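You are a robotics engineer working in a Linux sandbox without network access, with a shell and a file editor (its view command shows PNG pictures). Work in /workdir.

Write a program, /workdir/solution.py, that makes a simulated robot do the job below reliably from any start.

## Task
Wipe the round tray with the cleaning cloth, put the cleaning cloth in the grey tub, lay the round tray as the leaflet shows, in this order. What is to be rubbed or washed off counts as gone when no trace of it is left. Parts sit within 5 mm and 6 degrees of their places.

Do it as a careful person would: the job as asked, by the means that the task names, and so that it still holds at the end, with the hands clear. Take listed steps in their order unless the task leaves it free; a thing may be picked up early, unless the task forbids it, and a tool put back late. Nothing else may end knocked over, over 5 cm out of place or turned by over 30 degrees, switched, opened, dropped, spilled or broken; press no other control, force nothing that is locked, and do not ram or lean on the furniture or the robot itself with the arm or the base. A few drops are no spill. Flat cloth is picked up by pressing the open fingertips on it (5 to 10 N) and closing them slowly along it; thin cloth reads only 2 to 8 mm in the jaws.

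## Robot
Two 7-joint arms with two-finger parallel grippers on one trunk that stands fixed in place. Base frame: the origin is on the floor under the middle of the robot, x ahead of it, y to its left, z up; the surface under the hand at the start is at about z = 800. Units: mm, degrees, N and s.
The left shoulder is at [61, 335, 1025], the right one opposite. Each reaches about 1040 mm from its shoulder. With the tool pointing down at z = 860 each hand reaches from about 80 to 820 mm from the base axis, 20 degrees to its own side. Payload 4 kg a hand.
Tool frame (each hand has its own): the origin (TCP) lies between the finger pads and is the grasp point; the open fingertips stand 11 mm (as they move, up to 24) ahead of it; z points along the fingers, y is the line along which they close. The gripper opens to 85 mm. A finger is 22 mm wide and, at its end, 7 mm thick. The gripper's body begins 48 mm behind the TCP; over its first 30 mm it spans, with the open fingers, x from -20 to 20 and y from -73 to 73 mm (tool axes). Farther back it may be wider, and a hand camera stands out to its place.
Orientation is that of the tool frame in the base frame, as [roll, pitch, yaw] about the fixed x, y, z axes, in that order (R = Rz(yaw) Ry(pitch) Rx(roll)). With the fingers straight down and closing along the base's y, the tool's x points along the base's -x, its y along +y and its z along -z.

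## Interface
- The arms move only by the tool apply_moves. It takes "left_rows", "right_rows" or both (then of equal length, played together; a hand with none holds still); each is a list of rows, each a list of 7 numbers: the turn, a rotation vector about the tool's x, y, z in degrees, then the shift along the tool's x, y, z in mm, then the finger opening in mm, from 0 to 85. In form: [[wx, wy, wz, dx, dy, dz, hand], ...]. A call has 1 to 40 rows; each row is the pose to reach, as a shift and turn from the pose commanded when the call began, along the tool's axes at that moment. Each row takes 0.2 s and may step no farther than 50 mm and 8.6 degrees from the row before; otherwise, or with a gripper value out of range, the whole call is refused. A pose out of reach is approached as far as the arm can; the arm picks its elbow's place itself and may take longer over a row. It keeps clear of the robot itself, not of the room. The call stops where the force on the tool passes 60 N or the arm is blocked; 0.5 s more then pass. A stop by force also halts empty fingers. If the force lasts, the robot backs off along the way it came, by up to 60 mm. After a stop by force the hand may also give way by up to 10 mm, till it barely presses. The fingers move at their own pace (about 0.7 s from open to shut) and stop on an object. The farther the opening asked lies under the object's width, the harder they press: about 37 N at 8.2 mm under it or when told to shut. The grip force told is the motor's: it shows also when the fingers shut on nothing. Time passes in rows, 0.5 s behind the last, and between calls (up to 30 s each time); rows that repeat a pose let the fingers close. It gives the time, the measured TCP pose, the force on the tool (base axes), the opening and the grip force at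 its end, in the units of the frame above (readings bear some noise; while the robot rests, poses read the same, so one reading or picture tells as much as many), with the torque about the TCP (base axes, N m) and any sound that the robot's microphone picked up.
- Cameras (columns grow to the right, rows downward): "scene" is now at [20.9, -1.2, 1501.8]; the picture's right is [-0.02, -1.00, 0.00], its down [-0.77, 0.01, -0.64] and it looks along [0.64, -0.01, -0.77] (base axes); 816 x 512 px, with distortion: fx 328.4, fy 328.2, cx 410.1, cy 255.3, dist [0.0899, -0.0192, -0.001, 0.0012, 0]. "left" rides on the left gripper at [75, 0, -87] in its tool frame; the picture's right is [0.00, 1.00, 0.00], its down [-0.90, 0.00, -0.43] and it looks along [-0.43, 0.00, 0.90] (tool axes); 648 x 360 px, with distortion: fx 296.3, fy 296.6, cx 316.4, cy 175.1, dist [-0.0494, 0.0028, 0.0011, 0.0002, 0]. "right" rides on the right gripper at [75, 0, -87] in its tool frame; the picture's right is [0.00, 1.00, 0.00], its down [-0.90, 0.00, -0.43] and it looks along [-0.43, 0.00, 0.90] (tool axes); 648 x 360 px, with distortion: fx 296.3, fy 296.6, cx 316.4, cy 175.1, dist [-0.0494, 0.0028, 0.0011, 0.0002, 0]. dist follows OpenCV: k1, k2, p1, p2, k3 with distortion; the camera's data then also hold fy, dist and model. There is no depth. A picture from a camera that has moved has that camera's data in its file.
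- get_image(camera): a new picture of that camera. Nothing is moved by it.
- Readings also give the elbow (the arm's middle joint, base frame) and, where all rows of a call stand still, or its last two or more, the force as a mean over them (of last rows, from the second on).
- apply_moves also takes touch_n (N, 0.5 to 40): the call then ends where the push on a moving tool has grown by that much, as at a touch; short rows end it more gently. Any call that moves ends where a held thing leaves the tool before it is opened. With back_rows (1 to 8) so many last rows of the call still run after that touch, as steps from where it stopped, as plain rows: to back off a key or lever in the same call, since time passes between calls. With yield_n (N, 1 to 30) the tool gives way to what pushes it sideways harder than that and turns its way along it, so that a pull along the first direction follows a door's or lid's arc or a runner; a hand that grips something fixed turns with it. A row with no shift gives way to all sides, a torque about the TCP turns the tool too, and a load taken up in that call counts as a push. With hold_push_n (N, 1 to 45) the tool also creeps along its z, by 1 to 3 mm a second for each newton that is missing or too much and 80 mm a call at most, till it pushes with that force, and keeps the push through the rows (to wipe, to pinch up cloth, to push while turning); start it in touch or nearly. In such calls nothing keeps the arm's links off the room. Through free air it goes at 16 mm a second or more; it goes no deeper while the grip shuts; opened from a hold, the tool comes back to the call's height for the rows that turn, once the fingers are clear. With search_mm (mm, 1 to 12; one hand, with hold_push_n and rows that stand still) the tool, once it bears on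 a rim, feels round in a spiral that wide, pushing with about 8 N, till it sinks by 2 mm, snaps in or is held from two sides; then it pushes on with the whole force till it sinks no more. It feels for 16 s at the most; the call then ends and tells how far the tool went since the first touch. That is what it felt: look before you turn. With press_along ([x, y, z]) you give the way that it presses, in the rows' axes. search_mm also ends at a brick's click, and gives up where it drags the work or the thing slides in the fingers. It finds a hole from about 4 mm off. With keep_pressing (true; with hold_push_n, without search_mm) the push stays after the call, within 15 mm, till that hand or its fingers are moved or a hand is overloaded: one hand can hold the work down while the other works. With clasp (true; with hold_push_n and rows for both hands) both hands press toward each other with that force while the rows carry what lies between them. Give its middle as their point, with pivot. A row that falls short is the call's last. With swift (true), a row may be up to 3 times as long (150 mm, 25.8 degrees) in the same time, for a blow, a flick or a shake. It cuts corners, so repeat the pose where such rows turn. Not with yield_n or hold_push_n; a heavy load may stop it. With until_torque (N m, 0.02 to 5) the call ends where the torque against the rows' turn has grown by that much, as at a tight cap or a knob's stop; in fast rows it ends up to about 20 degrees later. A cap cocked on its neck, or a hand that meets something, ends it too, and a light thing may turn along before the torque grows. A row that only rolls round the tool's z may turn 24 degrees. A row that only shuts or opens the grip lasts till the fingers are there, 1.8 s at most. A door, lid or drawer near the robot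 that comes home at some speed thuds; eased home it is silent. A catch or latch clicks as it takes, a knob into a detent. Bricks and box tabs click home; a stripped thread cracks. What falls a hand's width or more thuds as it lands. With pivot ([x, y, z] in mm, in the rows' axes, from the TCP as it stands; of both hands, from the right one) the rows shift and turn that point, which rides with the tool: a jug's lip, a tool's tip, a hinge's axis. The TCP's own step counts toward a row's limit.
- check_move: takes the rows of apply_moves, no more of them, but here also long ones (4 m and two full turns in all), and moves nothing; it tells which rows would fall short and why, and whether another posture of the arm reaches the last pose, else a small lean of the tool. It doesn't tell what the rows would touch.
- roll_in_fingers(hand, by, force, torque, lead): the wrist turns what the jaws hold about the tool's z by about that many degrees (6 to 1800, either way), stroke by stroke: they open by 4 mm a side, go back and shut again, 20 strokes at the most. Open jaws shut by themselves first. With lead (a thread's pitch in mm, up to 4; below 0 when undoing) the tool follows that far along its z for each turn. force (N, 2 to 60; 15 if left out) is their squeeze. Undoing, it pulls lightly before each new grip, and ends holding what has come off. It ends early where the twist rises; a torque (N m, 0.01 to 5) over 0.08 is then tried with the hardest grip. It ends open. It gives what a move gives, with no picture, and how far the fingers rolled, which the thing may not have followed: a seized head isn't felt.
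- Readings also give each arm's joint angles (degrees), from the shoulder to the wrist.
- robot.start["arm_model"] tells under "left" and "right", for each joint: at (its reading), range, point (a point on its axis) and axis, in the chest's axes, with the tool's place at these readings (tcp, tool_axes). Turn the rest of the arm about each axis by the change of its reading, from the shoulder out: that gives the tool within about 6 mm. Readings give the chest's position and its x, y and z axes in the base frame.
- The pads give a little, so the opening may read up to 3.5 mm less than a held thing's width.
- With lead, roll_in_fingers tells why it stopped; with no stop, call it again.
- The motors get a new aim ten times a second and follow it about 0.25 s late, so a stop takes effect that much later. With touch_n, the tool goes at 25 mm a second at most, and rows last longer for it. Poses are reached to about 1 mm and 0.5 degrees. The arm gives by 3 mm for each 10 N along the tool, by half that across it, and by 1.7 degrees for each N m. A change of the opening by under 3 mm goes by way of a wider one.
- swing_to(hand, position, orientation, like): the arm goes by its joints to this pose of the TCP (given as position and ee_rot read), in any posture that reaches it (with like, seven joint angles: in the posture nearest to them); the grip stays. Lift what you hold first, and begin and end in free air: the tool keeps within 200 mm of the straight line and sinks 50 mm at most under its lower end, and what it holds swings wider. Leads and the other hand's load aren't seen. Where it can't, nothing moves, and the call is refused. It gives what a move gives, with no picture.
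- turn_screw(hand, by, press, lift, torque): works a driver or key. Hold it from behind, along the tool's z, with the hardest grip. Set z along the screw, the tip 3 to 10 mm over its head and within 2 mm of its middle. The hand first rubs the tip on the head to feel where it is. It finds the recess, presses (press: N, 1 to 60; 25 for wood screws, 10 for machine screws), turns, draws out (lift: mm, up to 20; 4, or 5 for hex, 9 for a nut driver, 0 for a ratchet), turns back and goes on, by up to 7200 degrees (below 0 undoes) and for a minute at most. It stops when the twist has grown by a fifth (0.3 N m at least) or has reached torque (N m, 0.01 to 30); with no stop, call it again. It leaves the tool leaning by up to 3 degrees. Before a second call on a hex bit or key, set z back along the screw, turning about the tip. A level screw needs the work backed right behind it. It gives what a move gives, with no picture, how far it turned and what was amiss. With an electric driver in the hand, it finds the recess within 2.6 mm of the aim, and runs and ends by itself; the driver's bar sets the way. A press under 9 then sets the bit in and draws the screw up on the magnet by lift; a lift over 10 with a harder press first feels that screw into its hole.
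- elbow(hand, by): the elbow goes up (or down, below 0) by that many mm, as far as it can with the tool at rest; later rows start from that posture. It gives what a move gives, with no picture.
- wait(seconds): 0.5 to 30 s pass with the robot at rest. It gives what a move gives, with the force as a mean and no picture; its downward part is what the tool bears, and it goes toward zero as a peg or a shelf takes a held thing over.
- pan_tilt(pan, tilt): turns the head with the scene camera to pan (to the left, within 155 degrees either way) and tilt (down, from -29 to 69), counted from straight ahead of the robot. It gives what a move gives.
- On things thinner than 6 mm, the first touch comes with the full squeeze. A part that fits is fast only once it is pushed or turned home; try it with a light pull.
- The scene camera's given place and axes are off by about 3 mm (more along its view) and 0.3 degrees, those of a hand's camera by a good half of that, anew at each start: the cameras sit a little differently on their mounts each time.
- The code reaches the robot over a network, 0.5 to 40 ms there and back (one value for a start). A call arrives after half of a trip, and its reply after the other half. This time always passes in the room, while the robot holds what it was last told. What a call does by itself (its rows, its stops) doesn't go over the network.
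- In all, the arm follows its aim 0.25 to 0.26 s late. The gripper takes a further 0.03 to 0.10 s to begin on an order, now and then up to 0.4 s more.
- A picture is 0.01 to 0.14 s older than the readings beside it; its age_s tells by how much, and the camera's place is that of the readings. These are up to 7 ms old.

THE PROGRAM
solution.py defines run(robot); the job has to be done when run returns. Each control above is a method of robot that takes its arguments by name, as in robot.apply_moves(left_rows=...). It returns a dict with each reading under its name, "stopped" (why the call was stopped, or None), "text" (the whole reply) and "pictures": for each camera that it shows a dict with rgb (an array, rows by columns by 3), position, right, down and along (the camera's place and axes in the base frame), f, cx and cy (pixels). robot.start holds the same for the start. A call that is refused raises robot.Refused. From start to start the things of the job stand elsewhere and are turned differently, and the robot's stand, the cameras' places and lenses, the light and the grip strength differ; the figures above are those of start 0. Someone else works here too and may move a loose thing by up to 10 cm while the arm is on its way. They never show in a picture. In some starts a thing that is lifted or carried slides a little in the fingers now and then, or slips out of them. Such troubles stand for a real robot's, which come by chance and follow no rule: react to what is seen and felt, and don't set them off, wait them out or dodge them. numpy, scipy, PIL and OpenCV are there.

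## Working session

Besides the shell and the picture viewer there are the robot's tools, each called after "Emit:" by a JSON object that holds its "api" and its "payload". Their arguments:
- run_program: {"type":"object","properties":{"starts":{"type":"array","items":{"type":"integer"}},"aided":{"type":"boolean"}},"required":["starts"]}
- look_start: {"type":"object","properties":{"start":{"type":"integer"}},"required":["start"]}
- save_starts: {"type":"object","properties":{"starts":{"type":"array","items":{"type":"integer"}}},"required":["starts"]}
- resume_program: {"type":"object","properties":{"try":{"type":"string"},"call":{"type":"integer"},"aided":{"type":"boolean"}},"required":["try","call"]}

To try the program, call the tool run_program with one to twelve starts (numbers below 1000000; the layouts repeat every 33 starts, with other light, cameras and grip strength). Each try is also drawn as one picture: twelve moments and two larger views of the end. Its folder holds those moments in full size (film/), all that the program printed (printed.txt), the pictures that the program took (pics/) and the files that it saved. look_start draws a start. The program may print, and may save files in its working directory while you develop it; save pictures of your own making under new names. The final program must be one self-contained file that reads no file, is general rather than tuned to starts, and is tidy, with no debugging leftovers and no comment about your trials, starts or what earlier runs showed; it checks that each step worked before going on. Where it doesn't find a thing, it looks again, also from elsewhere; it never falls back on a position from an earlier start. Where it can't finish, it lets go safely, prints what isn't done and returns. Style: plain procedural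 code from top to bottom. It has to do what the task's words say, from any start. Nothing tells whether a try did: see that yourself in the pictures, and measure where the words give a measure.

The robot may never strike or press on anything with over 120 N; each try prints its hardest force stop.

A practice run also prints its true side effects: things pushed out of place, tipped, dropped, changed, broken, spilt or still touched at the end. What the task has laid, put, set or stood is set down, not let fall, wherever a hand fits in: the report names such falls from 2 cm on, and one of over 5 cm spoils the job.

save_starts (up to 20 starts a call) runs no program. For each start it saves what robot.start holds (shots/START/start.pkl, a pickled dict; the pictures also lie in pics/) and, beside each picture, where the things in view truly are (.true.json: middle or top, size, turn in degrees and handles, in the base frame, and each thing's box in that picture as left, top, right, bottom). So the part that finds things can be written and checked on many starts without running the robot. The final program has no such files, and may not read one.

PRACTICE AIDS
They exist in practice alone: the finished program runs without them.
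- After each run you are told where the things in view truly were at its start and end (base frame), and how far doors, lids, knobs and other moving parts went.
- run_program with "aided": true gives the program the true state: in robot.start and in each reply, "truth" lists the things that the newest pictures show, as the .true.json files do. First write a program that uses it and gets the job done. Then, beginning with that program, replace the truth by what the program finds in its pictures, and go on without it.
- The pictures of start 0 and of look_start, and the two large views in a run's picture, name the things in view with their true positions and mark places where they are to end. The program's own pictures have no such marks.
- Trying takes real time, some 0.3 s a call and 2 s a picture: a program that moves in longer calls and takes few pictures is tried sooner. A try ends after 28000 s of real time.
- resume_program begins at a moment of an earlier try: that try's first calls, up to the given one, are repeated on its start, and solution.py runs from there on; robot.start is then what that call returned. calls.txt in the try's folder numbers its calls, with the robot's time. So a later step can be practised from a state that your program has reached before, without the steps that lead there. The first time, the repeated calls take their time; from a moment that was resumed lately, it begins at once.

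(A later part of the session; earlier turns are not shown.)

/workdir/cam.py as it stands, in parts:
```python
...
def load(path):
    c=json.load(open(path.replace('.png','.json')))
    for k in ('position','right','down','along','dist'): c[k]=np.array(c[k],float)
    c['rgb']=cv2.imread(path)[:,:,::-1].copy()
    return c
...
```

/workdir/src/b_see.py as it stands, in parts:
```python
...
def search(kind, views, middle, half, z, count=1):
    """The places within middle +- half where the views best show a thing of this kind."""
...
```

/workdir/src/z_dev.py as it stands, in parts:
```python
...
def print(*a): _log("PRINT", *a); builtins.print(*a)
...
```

```bash
cd /workdir && cat > fk.py <<'E'
import pickle,numpy as np,re,glob,sys
from scipy.spatial.transform import Rotation as Ro
np.set_printoptions(precision=0,suppress=True,linewidth=170)
AM=pickle.load(open('shots/0/start.pkl','rb'))['arm_model']
def fk(h,q):
    m=AM[h];R=np.eye(3);t=np.zeros(3);P=[]
    for i in range(7):
        p=np.array(m['point'][i]);P.append(R@p+t)
        r=Ro.from_rotvec(np.array(m['axis'][i])*(q[i]-m['at'][i]),degrees=True).as_matrix()
        t=t+R@(p-r@p);R=R@r
    return np.array(P+[R@m['tcp']+t])+[0,0,1024.7]
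if __name__=='__main__':
    for q in ([-46,-5,-17,104,-11,64,32],[-80,-66,-54,72,-68,112,-11],[-75,-78,-45,129,-71,116,92],[-154,-70,-94,56,-71,98,30],[-148,-32,-146,103,-50,26,46]):
        print(q,*fk('right',q)[[3,5,7]])
    for l in open('runs/016_start212/log.txt'):
        m=re.search(r'#(\d+) r .*? \[(.*?)\].* q \[(.*?)\]',l)
        if m and int(m[1])<60:q=np.array(m[3].split(),float);print(m[1],m[2],q,fk('right',q)[3])
E
python fk.py
```

```text
[-46, -5, -17, 104, -11, 64, 32] [  29. -306. 1444.] [ 303. -452. 1393.] [ 404. -456. 1101.]
[-80, -66, -54, 72, -68, 112, -11] [ -15.   49. 1191.] [ 223.  111. 1387.] [ 319.  108. 1092.]
[-75, -78, -45, 129, -71, 116, 92] [ -54.   67. 1108.] [ 177. -108. 1231.] [226. -15. 940.]
[-154, -70, -94, 56, -71, 98, 30] [ 412. -145. 1163.] [ 682. -302. 1200.] [ 681. -302.  890.]
[-148, -32, -146, 103, -50, 26, 46] [ 243. -196. 1380.] [ 484. -241. 1183.] [ 638. -208.  917.]
3  413.  -314.5 1096.  [-26.   7. -23.  92.  -7.  82.  91.] [ 101. -357. 1443.]
4  400.6 -450.2 1095.2 [-38.  -5. -11. 105. -10.  64.  30.] [  27. -311. 1444.]
6  646.5 -119.4 1027.2 [  4.  33. -27.  72.  19.  58. -12.] [ 287. -320. 1379.]
8  401.9 -451.1 1095.6 [-39.  -5. -11. 105. -10.  64.  31.] [  27. -310. 1444.]
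12  320.   104.5 1095.  [ -75.  -35. -108.   73.  -22.   80.  -39.] [ -17.  -96. 1366.]
14 273.7  72.5 939.7 [ -79.  -34. -134.   93.   -4.   61.  -84.] [  -2.  -98. 1371.]
16 295.   -4.2 941.4 [-113.   -9. -160.  123.  -12.   29.   17.] [  70. -261. 1440.]
18 373.5   3.3 939.6 [-130.  -31. -151.   93.  -35.   72.  126.] [ 188. -151. 1384.]
20  632.  -115.6 1026.7 [-130.  -39. -118.   75.  -44.   68.   32.] [ 222. -114. 1348.]
22 681.  -93.7 867.9 [-137.  -61. -121.   61.  -50.   71.    6.] [ 321.  -66. 1224.]
23 682.2 -96.1 822.8 [-137.  -64. -122.   64.  -53.   67.    8.] [ 328.  -59. 1204.]
24 682.1 -97.1 835.1 [-136.  -63. -121.   64.  -53.   68.    8.] [ 321.  -57. 1211.]
25 680.8 -95.8 858.6 [-137.  -62. -120.   62.  -52.   71.    7.] [ 323.  -64. 1217.]
26  369.7 -178.3  974.7 [ -99.  -26. -100.  109.  -28.   69.   16.] [  77. -140. 1400.]
28  370.3 -171.   884.1 [-108.  -34. -110.  117.  -39.   57.   24.] [ 121.  -97. 1370.]
29  369.4 -169.9  836.4 [-112.  -39. -116.  120.  -47.   51.   30.] [ 147.  -75. 1348.]
30  368.3 -170.   835.4 [-112.  -39. -116.  121.  -47.   50.   30.] [ 147.  -75. 1348.]
31  369.5 -171.6  875.8 [-108.  -35. -111.  118.  -41.   56.   26.] [ 123.  -92. 1366.]
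32  368.9 -170.7  940.1 [-102.  -30. -103.  112.  -33.   65.   19.] [  92. -116. 1386.]
33  318.7 -199.5  971.7 [-41. -18. -49. 133. -30.  43.  39.] [ -47. -247. 1423.]
35  634.  -115.6 1026.2 [-131.  -39. -119.   74.  -44.   68.   31.] [ 225. -117. 1348.]
37  585.6 -162.1  940.2 [-128.  -37. -121.   96.  -49.   51.   42.] [ 207. -118. 1357.]
39  677.6 -115.8  939.3 [-136.  -48. -124.   74.  -51.   61.   35.] [ 277.  -99. 1302.]
41 586.3 -78.6 940.9 [-124.  -40. -123.   90.  -48.   53.   40.] [ 201.  -94. 1344.]
43  320.9  108.1 1094.8 [ -76.  -35. -108.   72.  -22.   81.  -40.] [ -13.  -94. 1366.]
45 407.5 253.7 939.4 [-104.  -46. -140.   68.  -38.   57.   26.] [ 118.  -30. 1314.]
47 430.5 303.7 911.5 [-107.  -60. -134.   44.  -40.   72.    5.] [ 152.   25. 1231.]
49 432.  305.2 894.1 [-107.  -61. -134.   45.  -40.   70.    6.] [ 153.   29. 1225.]
50 429.9 305.2 894.3 [-106.  -61. -134.   45.  -40.   70.    6.] [ 146.   30. 1225.]
51 430.2 304.9 852.5 [-106.  -63. -135.   48.  -42.   66.    7.] [ 148.   37. 1212.]
52 430.2 304.9 852.5 [-106.  -63. -135.   48.  -42.   66.    7.] [ 148.   37. 1212.]
53 430.  305.  863.7 [-106.  -63. -134.   47.  -42.   67.    7.] [ 148.   37. 1212.]
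54 615.9   7.2 894.  [-126.  -51. -130.   72.  -44.   60.   21.] [ 241.  -54. 1286.]
55  641.1 -150.9  868.5 [-137.  -49. -130.   84.  -48.   53.   31.] [ 284. -100. 1297.]
56  640.9 -150.4  868.4 [-137.  -49. -129.   84.  -48.   53.   30.] [ 284. -100. 1297.]
57  641.9 -151.   908.5 [-137.  -46. -128.   81.  -44.   57.   28.] [ 273. -110. 1313.]
58  642.3 -150.7  939.7 [-137.  -44. -126.   78.  -42.   62.   26.] [ 266. -117. 1324.]
59  582.8 -168.6  991.8 [-129.  -31. -123.   92.  -38.   54.   34.] [ 187. -148. 1383.]
```

```bash
cd /workdir && grep -nE "confirm <soap|SURVEY|DROP|plan_next|all_there.*False" runs/016_start215/log.txt | sed -E 's/plan_next.*=> //' | cut -c1-170 | head -42; echo; grep -nE "confirm <beaker \[5|DROP|plan_next|all_there.*False" runs/016_start218/log.txt | sed -E 's/plan_next.*=> //' | cut -c1-170 | head -24
```

```text
19:  29.9   SURVEY <lid [434.4 305.8 804. ] y0.0 s0.88> <soap [519.9 245.8 800. ] y-31.0 s0.66> <beaker [345.9 262.3 804. ] y0.0 s0.63> <beaker [452.4  92.8 804. ] y0.0 s
71:  95.9 <plan right <coaster [336.9 176.8 804. ] y0.0 s0.58>->[743.5 -91.7 805. ] w62.6 take[333.2 175.2 826.4  24.   15. ] put[739.4 -90.8 827.4 -12.   15. ] c10.7 wid
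77: 100.2 confirm <soap [523.7 246.8 800. ] y-29.7 s0.66> . => 0.79
123: 123.0 DROP coaster 23 29 [675.3   0.8 840.8]
146: 131.0 <plan right <coaster [660.4  31.1 805. ] y0.0 s0.92>->[743.5 -91.7 805. ] w62.6 take[660.   27.  827.4  84.   15. ] put[739.4 -90.8 827.4 -12.   15. ] c12.8 wi
166: 147.8 DROP coaster 5 8 [712.9 -49.8 843.7]
189: 154.9 <plan right <coaster [707.  -39.6 805. ] y0.0 s0.95>->[743.5 -91.7 805. ] w62.6 take[703.3 -41.3 827.4  24.   15. ] put[739.4 -90.8 827.4 -12.   15. ] c27.4 wi
229: 176.6 <plan left <jar [374.4 505.3 800. ] y0.0 s0.54>->[418.3 191.  804. ] w54 take[374.4 505.3 846.3  24.    0. ] put[418.3 191.  850.3 -36.    0. ] c18.3 wide72>
266: 214.6 DROP jar 22 23 [418.7 189.1 865.2]
290: 227.5 <plan right <jar [445.9 187.3 804. ] y0.0 s0.85>->[ 643.5 -100.7  805. ] w54 take[445.9 187.3 850.3  48.    0. ] put[ 643.5 -100.7  851.3   24.     0. ] c17.4 
320: 235.0 all_there . => False
332: 247.7   SURVEY <coaster [744.3 -90.8 805. ] y-90.0 s0.95> <lid [434.  306.8 804. ] y0.0 s0.87> <soap [521.  246.8 800. ] y-31.0 s0.65> <beaker [347.  266.3 804. ] y0
333: 247.7 <plan right <jar [444.5 185.3 804. ] y0.0 s0.80>->[ 643.5 -100.7  805. ] w54 take[444.5 185.3 850.3  60.    0. ] put[ 643.5 -100.7  851.3   24.     0. ] c17.4 
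381: 293.2 <plan left <coaster [327.5  77.3 804. ] y0.0 s0.70>->[378.  168.6 804. ] w5.5 take[344.2 100.4 833.9 -36.    0. ] put[394.7 191.6 833.9 -36.    0. ] c10.6 wide
421: 322.0 <plan right <coaster [374.5 169.6 804. ] y0.0 s0.70>->[743.5   0.3 805. ] w62.6 take[375.  165.5 826.4  96.   15. ] put[740.1  -2.1 827.4  36.   15. ] c10.6 wi
428: 329.4 confirm <soap [523.8 247.  800. ] y-31.1 s0.65> . => 0.78
487: 356.7   SURVEY <coaster [744.3 -90.8 805. ] y-90.0 s0.95> <jar [ 642.8 -100.1  805. ] y-90.0 s0.80> <lid [434.  306.8 804. ] y0.0 s0.87> <soap [521.  245.3 800. ] y-
488: 356.7 <plan right <coaster [354.5 116.3 804. ] y0.0 s0.69>->[743.5   0.3 805. ] w62.6 take[351.1 113.9 826.4  36.   15. ] put[740.1  -2.1 827.4  36.   15. ] c10.6 wi
538: 397.0 <plan left <dish [338.  351.8 804. ] y-92.0 s0.72>->[345.4 135.9 804. ] w56 take[338.  353.9 827.2 -92.    8. ] put[343.3 135.9 827.2   0.    8. ] c2.9 wide62>
567: 422.9 DROP dish 7 19 [429.3 306.6 871. ]
609: 451.9 <plan left <dish [527.6 248.3 793.5] y-31.3 s0.33 lean[ 2.7 20.7]>->[344.2 136.  804. ] w56 take[534.3 245.6 814.  -31.3 -19.2] put[344.2 136.  825.8 -90.    0
650: 522.1   SURVEY <coaster [744.3 -90.8 805. ] y-90.0 s0.95> <jar [ 642.8 -100.1  805. ] y-90.0 s0.80> <coaster [744.5   0.5 805. ] y-90.0 s0.69> <lid [437.  305.3 804.
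651: 522.1 <plan left <dish [402.5 335.3 804. ] y-118.4 s0.55>->[345.7 136.8 804. ] w4 take[378.5 345.7 834.9  61.6   6. ] put[371.7 139.1 834.9 -90.    6. ] c8.5 wide22>
700: 564.6 <plan right <dish [345.2 137.4 804. ] y-89.6 s0.75>->[643.5  -5.7 805. ] w56 take[345.2 137.4 825.8  90.4   0. ] put[643.5  -5.7 826.8  90.    0. ] c9.3 wide67
707: 572.1 confirm <soap [524.7 246.7 800. ] y-30.4 s0.67> . => 0.79
768: 601.0 <plan right <dish [438.2 187.5 804. ] y-89.7 s0.81>->[643.5  -5.7 805. ] w4 take[412.2 187.3 833.9  90.3   0. ] put[617.5  -5.7 834.9  90.    0. ] c20.1 wide22
774: 605.2 confirm <soap [524.2 246.2 800. ] y-30.6 s0.67> . => 0.78
803: 612.9 confirm <soap [523.9 245.2 800. ] y-29.0 s0.67> . => 0.83
840: 634.5 <plan right <lid [436.8 304.6 804. ] y0.0 s0.75>->[ 643.  -100.3  857.7] w17.7 take[433.9 301.4 843.   48.   15. ] put[ 639.1 -102.   896.7   24.    15. ] c16.
846: 639.0 confirm <soap [523.6 246.  800. ] y-30.9 s0.67> . => 0.78
858: 642.1 confirm <soap [523.  246.1 800. ] y-28.2 s0.67> . => 0.87
862: 642.1 confirm <soap [523.  246.1 800. ] y-28.2 s0.67> . => 0.85
873: 645.1 confirm <soap [522.5 245.9 800. ] y-27.8 s0.67> . => 0.79
884: 657.0 DROP lid 15 24 [543.6  53.3 885.2]
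913: 665.0 <plan right <lid [548.   73.7 800. ] y0.0 s0.94>->[ 643.  -100.3  857.7] w17.7 take[548.   73.7 837.  -12.    0. ] put[ 643.  -100.3  894.7   24.     0. ] c12.
973: 696.7 <plan right <beaker [348.2 265.9 804. ] y0.0 s0.64>->[744.  -91.1 810. ] w57.6 take[348.3 266.  887.6  60.   15. ] put[744.1 -91.  893.6  24.   15. ] c30.0 wid
987: 704.8 confirm <soap [523.7 246.5 800. ] y-29.0 s0.67> . => 0.80
996: 706.8 confirm <soap [522.9 245.3 800. ] y-29.3 s0.67> . => 0.86
1008: 719.6 DROP beaker 21 29 [692.5  57.4 927.3]
1088: 789.1   SURVEY <coaster [747.6 -96.3 805. ] y-90.0 s0.95> <jar [ 646.1 -105.6  805. ] y-90.0 s0.80> <coaster [758.4  -6.4 805. ] y-90.0 s0.69> <lid [ 647.5 -104.3  
1089: 789.1 <plan right <coaster [758.4  -6.4 805. ] y-90.0 s0.69>->[746.8  -5.2 805. ] w62.6 take[752.1  -5.  828.  -12.   22. ] put[740.5  -3.8 828.  -12.   22. ] c7.9 
1135: 813.7 confirm <soap [688.3  46.7 805. ] y-85.0 s0.56> . => 0.67

70:  86.9 <plan right <jar [515.5 181.3 800. ] y0.0 s0.72>->[ 642.7 -200.4  805. ] w54 take[515.3 181.1 847.6  48.    8. ] put[ 642.3 -200.5  852.6   12.     8. ] c13.4 w
120: 110.0 DROP jar 21 21 [ 641.8 -201.6  872.2]
143: 117.2 <plan right <jar [ 645.  -196.3  805. ] y0.0 s0.98>->[ 642.7 -200.4  805. ] w54 take[ 645.  -196.3  851.3   12.     0. ] put[ 642.7 -200.4  851.3   12.     0. 
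182: 137.4 <plan right <coaster [323.5  23.8 804. ] y0.0 s0.77>->[ 742.7 -191.4  805. ] w62.6 take[321.5  23.8 825.5   0.    8. ] put[ 740.8 -190.6  826.5  -24.     8. ] 
222: 159.5 DROP coaster 11 30 [ 434.4 -114.9  890. ]
250: 173.1 <plan right <coaster [446.3  -7.8 875.4] y0.0 s0.33 lean[-4.7  2.8]>->[336.9  -3.8 804. ] w62.6 take[446.4  -7.  895.5 -48.    1.6] put[336.9  -3.8 824.2  36. 
262: 177.4 all_there . => False
276: 191.4 <plan right <beaker [448.2 -10.4 880.4] y0.0 s0.68>->[337.  -11.6 804. ] w57.6 take[448.2 -10.4 961.8  36.    0. ] put[337.  -11.6 885.4  48.    0. ] c30.0 wid
321: 276.8 <plan right <coaster [446.3  -7.8 875.4] y0.0 s0.33 lean[-4.7  2.8]>->[337.7  -3.1 804. ] w62.6 take[447.2  -6.2 895.5  60.   -5.5] put[337.7  -3.1 824.2  36. 
394: 368.6 <plan right <coaster [436.2  76.6 804. ] y0.0 s0.60>->[ 742.7 -191.4  805. ] w62.6 take[434.3  77.4 825.5 -24.    8. ] put[ 740.8 -190.6  826.5  -24.     8. ] 
408: 387.8 confirm <beaker [539.9  12.6 800. ] y0.0 s0.60> . => 0.84
421: 400.9 DROP coaster 9 26 [569.5  80.2 925.7]
443: 409.2 <plan right <coaster [555.9  97.  800. ] y0.0 s0.92>->[ 742.7 -191.4  805. ] w62.6 take[554.5  95.5 821.5  48.    8. ] put[ 740.8 -190.6  826.5  -24.     8. ] 
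461: 415.7 confirm <beaker [540.3  12.8 800. ] y0.0 s0.60> . => 0.91
463: 415.7 confirm <beaker [540.3  12.8 800. ] y0.0 s0.60> . => 0.94
505: 438.6 <plan right <dish [338.7 256.6 804. ] y-92.0 s0.86>->[ 642.7 -105.4  805. ] w56 take[338.5 249.9 828.5  88.   22. ] put[ 642.7 -112.1  829.5   90.    22. ] c4.
549: 458.2 DROP dish 15 28 [555.   95.5 928.6]
573: 467.0 <plan right <dish [537.1 124.  800. ] y-90.0 s0.91>->[ 642.7 -105.4  805. ] w56 take[537.1 124.  821.8  90.    0. ] put[ 642.7 -105.4  826.8   90.     0. ] c7.
631: 495.0 None
662: 547.7 None
693: 607.8 None
```

```bash
cd /workdir && cat build.sh && wc -l src/*.py && cat src/a_head.py src/b_see.py
```

```text
#!/bin/bash
cd /workdir; cat src/[a-g]_*.py > solution.py
if [ "$1" = dev ]; then echo '_WRAP="confirm follow look_closely measure_tray inspect_tray survey calibrate find_cloth cloth_points plan_pinch count_specks plan_next pick_up held_part set_down put_back measure_lean find_again all_there transfer"' >> solution.py; cat src/z_dev.py >> solution.py; [ -n "$2" ] && cat $2 >> solution.py; fi
python -c "import ast;ast.parse(open('solution.py').read())" && wc -l solution.py
   65 src/a_head.py
  221 src/b_see.py
  124 src/c_move.py
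  198 src/d_plan.py
  233 src/e_find.py
  155 src/f_wipe.py
  211 src/g_lay.py
   67 src/z_dev.py
 1274 total
"""Wipe the round tray, put the cloth in the grey tub and lay the tray as the leaflet shows."""
from itertools import product

import cv2
import numpy as np
from scipy import fft
from scipy.ndimage import map_coordinates
from scipy.sparse import csgraph, csr_matrix
from scipy.spatial import cKDTree
from scipy.spatial.transform import Rotation

UP = np.array([0.0, 0.0, 1.0])
COUNTER = 800.0
CAMERA = np.array([75.0, 0.0, -87.0])
SHOULDER = {"left": np.array([61.0, 335.0, 1025.0]), "right": np.array([61.0, -335.0, 1025.0])}

# Weights on log(R, G, B): an edge counts where this mix falls from the inside to the outside.
# Glare on the steel can outshine the white parts, so a CONTRAST edge counts either way.
DARK, CONTRAST = (-0.33, -0.33, -0.33), (0.33, 0.33, 0.33)
TEAL, NOT_TEAL = (-2.0, 1.3, 0.7), (2.0, -1.3, -0.7)
LEMON, GOLD = (-1.4, 2.3, -0.8), (0.3, 0.7, -1.0)
RED, BLUE, PINK = (2.4, -2.0, -0.3), (-1.0, -0.2, 1.2), (1.0, -1.6, 0.6)
FAINT, CLEAR = 0.35, 0.55

# Half length, half width, corner radius and height of each kind of thing.
SHAPE = {
    "tray": (151, 151, 151, 30), "steel": (185, 100, 12, 14), "tub": (105, 75, 14, 55),
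    "coaster": (31.3, 31.3, 31.3, 11.3), "beaker": (28.8, 28.8, 28.8, 88), "jar": (27, 27, 27, 60),
    "lid": (27, 27, 27, 31), "dish": (40, 28, 7, 12.7), "soap": (30, 20, 3, 22),
}
# The edges that a thing shows: inset from its outline, height over its foot, colour.
EDGES = {
    "tray": [(1.5, 29, DARK)],
    "steel": [(0, 13, BLUE)],
    "tub": [(0, 55, BLUE), (3.5, 55, DARK)],
    "coaster": [(0.2, 11, CONTRAST), (3.6, 11, DARK)],
    "beaker": [(0, 88, TEAL), (3, 88, NOT_TEAL)],
    "jar": [(0, 60, CONTRAST), (3.5, 60, DARK)],
    "lid": [(-0.2, 10.5, RED), (19, 30, GOLD)],
    "dish": [(0, 12.7, CONTRAST), (4, 12.7, DARK)],
    "soap": [(0.2, 19.5, LEMON)],
}
# Ways to grip a part: offset along the closing line, that line's direction in the part's frame, width,
# height of the contact and of the fingertips. The narrow ones pinch a wall.
GRIPS = {
    "coaster": [(0, None, 62.6, 7, 2), (28.5, None, 5.5, 9, 5.7), (-28.5, None, 5.5, 9, 5.7)],
    "beaker": [(0, None, 57.6, 84, 62)],
    "jar": [(0, None, 54, 45, 26)],
    "lid": [(0, None, 17.7, 23, 13)],
    "soap": [(0, 90, 40, 17, 11), (0, 0, 60, 17, 11)],
    "dish": [(0, 90, 56, 8, 2), (38, 0, 4, 9, 5.7), (-38, 0, 4, 9, 5.7), (26, 90, 4, 9, 5.7), (-26, 90, 4, 9, 5.7)],
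}
# The leaflet's plan, stage by stage: kind and place from the round tray's middle.
LEAFLET = [
    [("jar", -50, -55), ("coaster", 50, -46), ("coaster", 50, 46), ("dish", -50, 40)],
    [("lid", -50, -55), ("beaker", 50, -46), ("beaker", 50, 46), ("soap", -50, 40)],
]
LEAFLET_YAW = -90.0
# What a part rests on when it is laid, and how far over that thing's foot.
RESTS_ON = {"lid": "jar", "soap": "dish", "beaker": "coaster"}
SEAT = {"lid": 52.7, "soap": 5.0, "beaker": 5.0}
PARTS = ["lid", "soap", "beaker", "beaker", "dish", "jar", "coaster", "coaster"]
FLOOR = {"tray": 5.0, "steel": 4.0, "tub": 4.0}
TRAVEL = 940.0
PARK = {"left": np.array([330.0, 640.0, 1120.0, 0.0, 18.0]), "right": np.array([400.0, -450.0, 1094.0, 0.0, 18.0])}


# ---------------------------------------------------------------- geometry

def about_z(yaw):
    return Rotation.from_euler("z", yaw, degrees=True).as_matrix()


def wrap(angle, period=360.0):
    return (angle + period / 2) % period - period / 2


def is_round(kind):
    return SHAPE[kind][0] == SHAPE[kind][2]


def thing(kind, foot, yaw=0.0, lean=(0, 0, 0)):
    """The foot is the middle of a thing's underside; its lean is a rotation vector in degrees."""
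    return {"kind": kind, "foot": np.array(foot, float), "yaw": float(yaw), "lean": np.array(lean, float)}


def axes_of(item):
    return Rotation.from_rotvec(item["lean"], degrees=True).as_matrix() @ about_z(item["yaw"])


def leans(item):
    return np.linalg.norm(item["lean"]) > 5


def outline(kind, inset=0.0, count=64):
    """Points along a thing's outline in its own frame, and their outward normals."""
    a, b, r = SHAPE[kind][:3]
    if is_round(kind):
        t = np.linspace(0, 2 * np.pi, count, endpoint=False)
        normals = np.c_[np.cos(t), np.sin(t), 0 * t]
        return normals * (r - inset), normals
    points, normals = [], []
    for along, out, half, far in ((0, 1, a, b), (1, 0, b, a)):
        for s in np.linspace(r - half, half - r, round(count / 2 * half / (a + b))):
            for side in (-1, 1):
                normals.append(side * np.eye(3)[out])
                points.append(s * np.eye(3)[along] + (far - inset) * normals[-1])
    return np.array(points), np.array(normals)


def underside(item):
    edge = outline(item["kind"], count=32)[0]
    return item["foot"] + np.r_[edge, edge[::2] / 2] @ axes_of(item).T


def beside(item, points):
    """Level distance of points from a thing's outline, below zero inside it."""
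    a, b, r = SHAPE[item["kind"]][:3]
    q = np.abs((points - item["foot"]) @ about_z(item["yaw"]))[..., :2] - [a - r, b - r]
    return np.linalg.norm(np.maximum(q, 0), axis=-1) + np.minimum(q.max(axis=-1), 0) - r


def apart(item, other):
    """Level distance between two things."""
    return np.linalg.norm((item["foot"] - other["foot"])[:2])


def askew(item, other):
    """The turn between two things, as far as their shape shows it."""
    return 0.0 if is_round(item["kind"]) else wrap(item["yaw"] - other["yaw"], 180)


def fingertip(opening):
    """How far the fingertips stand ahead of the TCP."""
    return np.interp(opening, [10, 25, 40, 55, 70, 85], [24.2, 23.8, 22.5, 20.1, 16.3, 11.0])


def finger_sections(opening):
    """Cuts through one finger from its tip back: half width, inner and outer side, z."""
    tip, inner = fingertip(opening), opening / 2
    return np.array([(11, inner, inner + 7, tip), (11, inner, inner + 13, tip - 7),
                     (14, inner, inner + 16, tip - 39), (15, inner - 3, inner + 34, tip - 45),
                     (20, 0, 68, -85)])


# ---------------------------------------------------------------- seeing

def project(view, points):
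    """Pixel columns and rows of points in the base frame."""
    q = (points - view["position"]) @ view["axes"].T
    x, y = q[..., 0] / np.maximum(q[..., 2], 1), q[..., 1] / np.maximum(q[..., 2], 1)
    k1, k2, p1, p2, k3 = view["dist"]
    r2 = np.minimum(x * x + y * y, 3)
    gain = 1 + r2 * (k1 + r2 * (k2 + r2 * k3))
    return (view["f"] * (x * gain + 2 * p1 * x * y + p2 * (r2 + 2 * x * x)) + view["cx"],
            view["fy"] * (y * gain + p1 * (r2 + 2 * y * y) + 2 * p2 * x * y) + view["cy"])


def make_view(picture, tool=None, shift=(0, 0, 0)):
    """A picture ready for matching; "free" marks the pixels that the fingers do not hide."""
    u, _, v = np.linalg.svd(np.array([picture["right"], picture["down"], picture["along"]], float))
    view = {key: picture[key] for key in ("f", "cx", "cy")}
    view.update(axes=u @ v, position=np.array(picture["position"], float) + shift,
                fy=picture.get("fy", picture["f"]), dist=picture.get("dist", [0] * 5))
    view["log"] = cv2.GaussianBlur(np.log(np.asarray(picture["rgb"], np.float32) + 20), (0, 0), 0.6)
    free = np.zeros(view["log"].shape[:2], np.uint8)
    free[3:-3, 3:-3] = 1
    if tool is not None:
        cuts = finger_sections(tool["width"])
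        for side in (-1, 1):
            for pair in (cuts[:3], cuts[2:4], [cuts[3], (18, 25, 68, -55)]):
                corners = np.array([(sx * x, side * y, z) for x, y0, y1, z in pair
                                    for y in (y0, y1) for sx in (-1, 1)])
                pixels = np.transpose(project(view, tool["at"] + corners @ tool["axes"].T))
                cv2.fillConvexPoly(free, cv2.convexHull(pixels.astype(np.int32)), 0)
        free = cv2.erode(free, np.ones((7, 7), np.uint8))
    view["free"] = free.astype(np.float32)
    return view


def mix(view, colour):
    if colour not in view:
        view[colour] = view["log"] @ np.float32(colour)
    return view[colour]


def plan_grid(middle, half, step):
    xs, ys = (np.arange(-round(h / step), round(h / step) + 1) * step for h in half)
    return np.stack(np.meshgrid(middle[0] + xs, middle[1] + ys, [0.0], indexing="ij"), -1)[:, :, 0]


def from_above(view, image, grid, z):
    """The picture as it would lie on the level plane at height z."""
    u, v = project(view, grid + z * UP)
    return cv2.remap(image, u.astype(np.float32), v.astype(np.float32), cv2.INTER_LINEAR)


def search(kind, views, middle, half, z, count=1):
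    """The places within middle +- half where the views best show a thing of this kind."""
    size = SHAPE[kind][0] if is_round(kind) else np.hypot(*SHAPE[kind][:2])
    step = 1.5 if size < 60 else 3.0
    pad = int(size / step) + 2
    grid = plan_grid(middle, np.add(half, pad * step), step)
    padded = [fft.next_fast_len(n) for n in grid.shape[:2]]
    inner = np.s_[:grid.shape[0] - 2 * pad, :grid.shape[1] - 2 * pad]

    def stencil(inset, yaw, power):
        points, normals = (p @ about_z(yaw).T for p in outline(kind, inset, 160))
        marks = np.zeros(padded, np.complex64)
        values = (-normals[:, 0] - 1j * normals[:, 1]) ** power if power else 1
        np.add.at(marks, tuple(np.round(points[:, :2] / step + pad).astype(int).T), values)
        return fft.fft2(marks).conj() / len(points) / len(EDGES[kind])

    slopes, seen = [], 0
    for view in views:
        pixel = np.linalg.norm(view["position"] - [*middle[:2], z]) / view["f"]
        slopes.append([])
        for inset, height, colour in EDGES[kind]:
            image = cv2.GaussianBlur(mix(view, colour), (0, 0), max(0.3, 0.4 * step / pixel))
            flat, free = (from_above(view, i, grid, z + height) for i in (image, view["free"]))
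            dx, dy = np.gradient(flat * np.float32(max(1, pixel / step)))
            slope = (dx + 1j * dy) / np.sqrt(dx * dx + dy * dy + 0.03 ** 2)
            slopes[-1].append(fft.fft2(free * slope ** (1 + (colour == CONTRAST)), padded))
            seen = seen + fft.ifft2(fft.fft2(free, padded) * stencil(inset, 0, 0)).real[inner]
    yaws = [0.0] if is_round(kind) else np.arange(-180, 0, np.degrees(2.5 * step / size))
    slack = cv2.getStructuringElement(cv2.MORPH_ELLIPSE, (2 * round(4.5 / step) + 1,) * 2)
    maps = []
    for yaw in yaws:
        stencils = [stencil(inset, yaw, 1 + (colour == CONTRAST)) for inset, _, colour in EDGES[kind]]
        matches = [fft.ifft2(sum(f * s for f, s in zip(fields, stencils))).real[inner] for fields in slopes]
        maps.append(sum(0.2 * m + 0.8 * cv2.dilate(m.copy(), slack) for m in matches))
    best = np.max(maps, axis=0) / np.maximum(cv2.dilate(seen, slack), 0.5 if len(views) == 1 else 1.3)
    turn, grid, found = np.argmax(maps, axis=0), grid[pad:-pad, pad:-pad], []
    for _ in range(count):
        cell = np.unravel_index(best.argmax(), best.shape)
        found.append(dict(thing(kind, grid[cell] + z * UP, yaws[turn[cell]]), score=float(best[cell])))
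        best[np.linalg.norm(grid - grid[cell], axis=2) < 25] = -1
    return found


def edge_scores(item, views, changes, gap):
    """How well the edges fit for each change (x, y, z, lean about x, lean about y, yaw) of a thing."""
    kind = item["kind"]
    leaned = Rotation.from_rotvec(item["lean"] + changes[:, 3:] * [1, 1, 0], degrees=True)
    turns = (leaned * Rotation.from_rotvec(np.outer(item["yaw"] + changes[:, 5], UP), degrees=True)).as_matrix()
    middle = EDGES[kind][0][1] * UP
    places = item["foot"] + axes_of(item) @ middle + changes[:, None, :3]
    total, seen = 0, 0
    for view in views:
        pixel = np.linalg.norm(view["position"] - item["foot"] - middle) / view["f"]
        for inset, height, colour in EDGES[kind]:
            points, normals = outline(kind, inset, 72)
            if colour == LEMON:  # a block's outline runs along its foot on the side that faces the camera
                toward = (view["position"] - item["foot"]) @ axes_of(item) - points
                height = np.where((toward * normals).sum(axis=1, keepdims=True) > 0, 3, height)
            pair = points + height * UP - middle + np.multiply.outer([-gap * pixel, gap * pixel], normals)
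            u, v = project(view, pair[:, None] @ turns.transpose(0, 2, 1) + places)
            inside, outside = map_coordinates(mix(view, colour), [v, u], order=1)
            free = map_coordinates(view["free"], [v[1], u[1]], order=1)
            fall = np.tanh((inside - outside) / 0.25)
            total = total + (np.maximum(fall, -0.6 * fall * (colour == CONTRAST)) * free).mean(axis=1)
            seen = seen + free.mean(axis=1)
    return total / np.maximum(seen, 0.3 * len(EDGES[kind]))


def refine(item, views, spread):
    """Fit a thing's edges closely; spread gives the doubt in x, y, z, lean about x and y, and yaw."""
    spread = np.array(spread, float) * [1, 1, 1, 1, 1, not is_round(item["kind"])] + 1e-4
    random = np.random.default_rng(0)
    mean, cover = np.zeros(6), np.eye(6)
    for gap in np.geomspace(2.0, 0.9, 14):
        draws = random.multivariate_normal(mean, cover, 240)
        merit = edge_scores(item, views, draws * spread, gap) - 0.002 * (draws ** 2).sum(axis=1)
        best = draws[np.argsort(-merit)[:30]]
        cover = 0.3 * cover + 0.7 * (best - mean).T @ (best - mean) / len(best)
        mean = best.mean(axis=0)
    change = mean * spread
    fitted = thing(item["kind"], item["foot"] + change[:3], item["yaw"] + change[5], item["lean"] + [*change[3:5], 0])
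    fitted["foot"] += (axes_of(item) - axes_of(fitted)) @ UP * EDGES[item["kind"]][0][1]
    return dict(fitted, score=float(edge_scores(item, views, change[None], 1.2)[0]))


def along_ray(item, view, z):
    """The thing's foot if it stands at height z and still shows at the same spot in the view."""
    ray = item["foot"] + EDGES[item["kind"]][0][1] * UP - view["position"]
    return item["foot"] + ray * (z - item["foot"][2]) / ray[2]
```

```bash
cd /workdir && cat src/c_move.py src/d_plan.py
```

```text
# ---------------------------------------------------------------- moving
# A pose is (x, y, z, heading, tilt): the heading is the side the camera is on, the tilt swings the fingers to it.

def tool_axes(pose):
    return Rotation.from_euler("xyz", pose[..., [4, 4, 3]] * [0, -1, 1] + [180, 0, 0], degrees=True).as_matrix()


def at_height(pose, z):
    return np.r_[pose[:2], z, pose[3:]]


def raised(pose, by):
    return at_height(pose, pose[2] + by)


def bearing(hand, point):
    return np.degrees(np.arctan2(point[..., 1] - SHOULDER[hand][1], point[..., 0] - SHOULDER[hand][0]))


def in_reach(hand, pose):
    stretch = np.linalg.norm(pose[..., :3] - 309.5 * tool_axes(pose)[..., 2] - SHOULDER[hand], axis=-1)
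    return (280 < stretch) & (stretch < 712) & (np.abs(pose[..., 3] - bearing(hand, pose)) < 120)


def note(job, reply):
    for hand in SHOULDER:
        if hand + "_position" in reply:
            arm = job[hand]
            axes = Rotation.from_euler("xyz", reply[hand + "_ee_rot"], degrees=True).as_matrix()
            heading = arm["pose"][3] + wrap(np.degrees(np.arctan2(axes[0, 1], -axes[1, 1])) - arm["pose"][3])
            arm.update(at=np.array(reply[hand + "_position"], float), axes=axes, width=reply[hand + "_width"])
            arm["pose"] = np.r_[arm["at"], heading, np.degrees(np.arcsin(axes[2, 0]))]
    return reply.get("stopped")


def move(job, hand, stops, step=45.0, rest=0, **options):
    """Go through the stops along straight lines; gives the reason if the arm was stopped."""
    arm = job[hand]
    poses = [arm["pose"]]
    for stop in stops:
        way = stop - poses[-1]
        count = int(max(np.linalg.norm(way[:3]) / step, np.linalg.norm(way[3:]) / 7.5)) + 1
        poses += list(poses[-1] + np.outer(np.arange(1, count + 1) / count, way))
    poses = poses[1:] + poses[-1:] * rest
    for batch in np.array_split(poses, (len(poses) + 23) // 24):
        rows = [[*Rotation.from_matrix(arm["axes"].T @ tool_axes(pose)).as_rotvec(degrees=True),
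                 *(pose[:3] - arm["at"]) @ arm["axes"], arm["opening"]] for pose in batch]
        arm["pose"][3] = batch[len(batch) // 2][3]
        stopped = note(job, job["robot"].apply_moves(**{hand + "_rows": np.array(rows).tolist()}, **options))
        if stopped:
            return stopped
        if np.linalg.norm(arm["at"] - batch[-1][:3]) > 25 and "hold_push_n" not in options:
            return "the arm fell short"
    return None


def settle(job, hand, pose):
    """Take out what error is left after a move."""
    for _ in range(2):
        error = job[hand]["pose"] - pose
        if np.abs(error[:3]).max() < 1.1 and np.abs(error[3:]).max() < 0.7 or move(job, hand, [pose], touch_n=6):
            return


def set_opening(job, hand, *openings, **options):
    rows = [[0.0] * 6 + [float(opening)] for opening in np.clip(openings, 0, 85)]
    job[hand]["opening"] = rows[-1][6]
    return note(job, job["robot"].apply_moves(**{hand + "_rows": rows}, **options))


def let_go(job, hand, opening):
    job[hand]["load"] = None
    set_opening(job, hand, *np.linspace(job[hand]["width"], opening, 3)[1:], opening)
    move(job, hand, [raised(job[hand]["pose"], 40)], step=15)


def travel(job, hand, pose, opening=85.0):
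    """Take an empty hand to a pose, over the top of everything on the counter."""
    arm, other = job[hand], "left" if hand == "right" else "right"
    if np.linalg.norm(job[other]["at"] - PARK[other][:3]) > 150 and pose is not PARK[hand]:
        park(job, other)
    for _ in range(3):
        if arm["at"][2] < TRAVEL - 15:
            move(job, hand, [at_height(arm["pose"], TRAVEL)])
        arm["opening"] = float(opening)
        stops = [at_height(pose, TRAVEL), pose] if pose[2] < TRAVEL else [pose]
        stopped = move(job, hand, stops, rest=1)
        if not stopped and np.linalg.norm(arm["at"] - pose[:3]) < 8:
            return
    raise RuntimeError(f"the {hand} hand did not get where it was sent ({stopped})")


def park(job, hand):
    if np.linalg.norm(job[hand]["pose"] - PARK[hand]) > 10:
        travel(job, hand, PARK[hand])


def snap(job, camera):
    picture = job["robot"].get_image(camera=camera)["pictures"][camera]
    if camera == "scene":
        return make_view(picture, shift=job["scene shift"])
    arm = job[camera]
    return make_view(picture, arm, arm["axes"] @ arm["camera shift"])


def viewpoint(hand, point, distance, turn=0.0):
    """A pose from which the hand's camera looks down on a point."""
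    for tilt, back in ((20, 20), (10, 0), (0, -30), (30, 50), (40, 100), (0, -90), (50, 150)):
        pose = np.r_[point[:2], point[2] + distance, bearing(hand, point) + turn, tilt]
        pose[:3] -= tool_axes(pose) @ CAMERA + about_z(pose[3]) @ [back, 0, 0]
        pose[2] = max(pose[2], TRAVEL)
        if in_reach(hand, pose):
            return pose
    return None


def look_at(job, hand, point, distance=235.0, turn=0.0):
    pose = viewpoint(hand, point, distance, turn)
    if pose is None:
        raise RuntimeError(f"the {hand} hand cannot look at {np.round(point)}")
    travel(job, hand, pose)
    return snap(job, hand)


# ---------------------------------------------------------------- planning

def hand_points(opening):
    """Points on the outside of the hand, in the tool frame."""
    cuts = finger_sections(opening)
    cuts = np.concatenate([np.linspace(a, b, n) for a, b, n in zip(cuts, cuts[1:], (2, 5, 2, 5))])
    points = [(sx * x, side * y, z) for x, y0, y1, z in cuts for y in np.linspace(y0, y1, 3)
              for sx in (-1, -0.33, 0.33, 1) for side in (-1, 1)]
    for x0, x1, y, z in ((-20, 20, 22, -48), (-55, -20, 15, -82), (62, 97, 14, -84), (-38, 38, 38, -100)):
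        points += [(x, side * y, z) for x in np.linspace(x0, x1, 4) for side in (-1, 0, 1)]
    return np.array(points)


def gaps_to(item, points):
    """How far points are beside a thing, and how far over it; trays and the tub are hollow."""
    out = beside(item, points)
    over = points[..., 2] - item["foot"][2] - SHAPE[item["kind"]][3]
    if item["kind"] == "tray":
        over = over - np.minimum(out + 5, 0)
    if item["kind"] in FLOOR:
        out = np.maximum(out, -out - {"tray": 30, "steel": 5, "tub": 12}[item["kind"]])
    return out, over


def clearance(things, points):
    return min([30.0] + [np.maximum(*gaps_to(item, points)).min() for item in things])


def others(job, part, place):
    """What stands in the way at a place: all but the part itself and what it rests on there."""
    return [job[kind] for kind in FLOOR] + [
        other for other in job["parts"] if other is not part and other is not support(job, place)]


def grip_pose(item, grip, heading, tilt):
    """The hand's pose for a grip; the tilt counts from the thing's own upright."""
    offset, _, width, contact, tips = grip
    upright, slant = axes_of(item)[:, 2], np.radians(tilt)
    pose = np.r_[item["foot"] + contact * upright, heading,
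                 tilt - np.degrees(np.arctan2(upright @ about_z(heading)[:, 0], upright[2]))]
    reach = (contact - tips - 11 * abs(np.sin(slant))) / np.cos(slant) - fingertip(width)
    pose[:3] += tool_axes(pose) @ [0, offset, reach]
    return pose


def rate_poses(job, hand, part, place, grip, heading, tilt):
    """Merit, clearance, pose and opening for the hand that holds the part at a place."""
    pose = grip_pose(place, grip, heading, tilt)
    top = max(TRAVEL, pose[2] - place["foot"][2] + COUNTER + 115)
    if not (in_reach(hand, pose) and in_reach(hand, at_height(pose, top))):
        return []
    axes, near = tool_axes(pose), [item for item in others(job, part, place) if beside(item, pose[:3]) < 130]
    failures = sum(np.linalg.norm((pose - failed) * [1, 1, 1, 0.4, 1]) < 12 for failed in job["failed grips"])
    cost = ((heading - bearing(hand, pose)) / 80) ** 2 + 4 * failures + 40 * abs(axes[:, 1] @ axes_of(place)[:, 2])
    clear, rated = 30.0, []
    for gap in (3, 5.5, 9):
        opening = min(85.0, grip[2] + 2 * gap)
        clear = min(clear, clearance(near, pose[:3] + hand_points(opening) @ axes.T))
        if clear > 1:
            merit = min(clear, 7) + 2 * min(clear, 3) + 0.4 * min(clear, gap) + 0.03 * clear - cost
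            rated.append((merit, clear, pose, opening))
    return rated


def best_pose(job, hand, part, place, grip, side, tilt, turns=(0,)):
    """The best rated way to have the part in this grip at a place, or None."""
    rated = []
    for turn in turns:
        turned, ahead = dict(place, yaw=place["yaw"] + turn), bearing(hand, place["foot"])
        for heading in range(0, 360, 12) if side is None else [turned["yaw"] + grip[1] + side]:
            rated += rate_poses(job, hand, part, turned, grip, ahead + wrap(heading - ahead), tilt)
    return max(rated, key=lambda rating: rating[0], default=None)


def plan_transfer(job, hand, part, goal):
    """The best way for one hand to take a part to a goal, or None."""
    best, kind = None, part["kind"]
    if clearance(others(job, part, goal), underside(goal)) < 1:
        return None
    for grip in GRIPS[kind]:
        pinch = grip[2] < 10
        for side, tilt in product([None] if is_round(kind) else [90, -90], (0, 6) if pinch else (0, 8, 15, 22, 30)):
            take = best_pose(job, hand, part, part, grip, side, tilt)
            put = take and best_pose(job, hand, part, goal, grip, side, tilt, (0, 180) if kind == "dish" else (0,))
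            if put:
                merit = take[0] + put[0] - tilt / 10 - 10 * pinch
                if best is None or merit > best["merit"]:
                    best = {"merit": merit, "clear": min(take[1], put[1]), "hand": hand, "part": part, "goal": goal,
                            "grip": grip, "take": take[2], "wide": take[3], "put": put[2], "loose": put[3]}
    return best


def in_basin(job, points, margin):
    """The basin is an oval to the left of the round tray."""
    return np.linalg.norm((points - job["tray"]["foot"] - [60, 400, 0])[..., :2] / np.add([200, 245], margin), axis=-1) < 1


def plan_route(job, plan, start, end, margin):
    """Stops from one pose to another that keep the held part low, round tall things and off the basin."""
    part, take, steel = plan["part"], plan["take"], job["steel"]["foot"]
    corners = np.array([start[:2], end[:2], steel[:2] - 60, steel[:2] + [150, 130]])
    spots = plan_grid((corners.min(axis=0) + corners.max(axis=0)) / 2, np.ptp(corners, axis=0) / 2 + 12, 12)
    spots = np.r_[[start[:2], end[:2]], spots.reshape(-1, 3)[:, :2]]
    gone, left = (np.linalg.norm(spots - pose[:2], axis=1) + 0.1 for pose in (start, end))
    poses = start + np.outer(gone / (gone + left), end - start)
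    poses[:, :3] = np.c_[spots, np.zeros(len(spots))]
    held = (underside(part) - take[:3]) @ tool_axes(take)
    points = poses[:, None, :3] + np.r_[held, hand_points(plan["grip"][2])] @ tool_axes(poses).transpose(0, 2, 1)
    hang, wide = -points[..., 2].min(axis=1), np.minimum(margin, 0.8 + 0.3 * np.minimum(gone, left))
    poses[:, 2] = COUNTER + FLOOR["tray"] + margin + hang
    risk = 1.0 + 50 * in_basin(job, poses[:, :3], 35)
    for item in [job[kind] for kind in FLOOR] + [other for other in job["parts"] if other is not part]:
        near = beside(item, poses[:, :3]) < 150
        out, over = gaps_to(item, points[near])
        poses[near, 2] = np.maximum(poses[near, 2], np.where(out < wide[near, None], margin - over, 0).max(axis=1))
        risk[near] += 3 * (out[:, :len(held)].min(axis=1) < 0)
    risk += ((poses[:, 2] - hang - COUNTER) / 25) ** 2 + 1000 * ~in_reach(plan["hand"], poses)
    a, b = cKDTree(spots).query_pairs(28, output_type="ndarray").T
    costs = (np.linalg.norm(spots[a] - spots[b], axis=1) + 2) * np.maximum(risk[a], risk[b])
    onward = csgraph.dijkstra(csr_matrix((costs, (a, b)), shape=(len(spots),) * 2), False, 1, True)[1]
    chain = [0]
    while chain[-1] != 1:
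        chain.append(onward[chain[-1]])
    stops = poses[chain]
    way = np.r_[0, np.cumsum(np.linalg.norm(np.diff(stops[:, :2], axis=0), axis=1))]
    stops[:, 2] = (stops[:, 2] - np.maximum(np.abs(way - way[:, None]) - 28, 0)).max(axis=1)
    return [*stops, end]


def free_places(job, part):
    """The roomiest spots on the steel tray for setting a part down in between."""
    steel, size = job["steel"], SHAPE[part["kind"]][0]
    spots = plan_grid((0, 0), np.array(SHAPE["steel"][:2]) - size - 20, 8).reshape(-1, 3)
    spots = steel["foot"] + spots @ about_z(steel["yaw"]).T + FLOOR["steel"] * UP
    room = np.min([beside(item, spots) for item in job["parts"]] + [8 - 2 * beside(steel, spots) - size], axis=0) - size
    worth = np.minimum(room, 45) - np.linalg.norm(spots - SHOULDER["right"], axis=1) / 40
    places = []
    while len(places) < 5 and room[worth.argmax()] > 10 and worth.max() > -100:
        places.append(spots[worth.argmax()])
        worth[np.linalg.norm(spots - places[-1], axis=1) < 45] = -100
    yaws = [0] if is_round(part["kind"]) else LEAFLET_YAW + np.array([0, 45, -45, 90, -90])
    return [thing(part["kind"], spot, yaw) for spot in places for yaw in yaws]


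def plan_relay(job, part, goal):
    """The best way to set a part down where the right hand can take it on to its goal."""
    best = None
    for place in free_places(job, part):
        kept = dict(part)
        part.update(place)
        onward = plan_transfer(job, "right", part, goal)
        part.update(kept)
        for hand in ("right", "left") if onward else ():
            plan = plan_transfer(job, hand, part, place)
            if plan:
                plan.update(merit=plan["merit"] + onward["merit"], clear=min(plan["clear"], onward["clear"]))
                best = plan if best is None or plan["merit"] > best["merit"] else best
        if best and best["clear"] > 6:
            break
    return best


def plan_aside(job, part):
    """A way to get a part out of the way, or None."""
    for place in free_places(job, part):
        plan = plan_transfer(job, "right", part, place) or plan_transfer(job, "left", part, place)
        if plan:
            return plan
    return None


def plan_next(job, goals, spare):
    """Choose the next transfer: straight to a goal if it can be, else a relay, else clear a neighbour away."""
    pairs = [(part, goal) for goal in goals for part in spare if part["kind"] == goal["kind"]]
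    pairs.sort(key=lambda pair: apart(*pair) if apart(*pair) < 30 else 30)
    for part in [part for part in spare if leans(part)] + [on_top(job, part) for part, _ in pairs]:
        plan = part and plan_aside(job, part)
        if plan:
            return plan
    best = None
    for relay in (False, True):
        for part, goal in pairs:
            plan = plan_relay(job, part, goal) if relay else plan_transfer(job, "right", part, goal)
            if plan and (best is None or plan["clear"] > best["clear"]):
                best = plan
                if best["clear"] > 4:
                    return best
        if best and best["clear"] > 2:
            return best
    for part, goal in pairs:
        for other in sorted(spare, key=lambda item: beside(item, part["foot"])):
            if other is not part and min(beside(other, part["foot"]), beside(other, goal["foot"])) < 80:
                plan = plan_aside(job, other)
                if plan:
                    return plan
    return best
```

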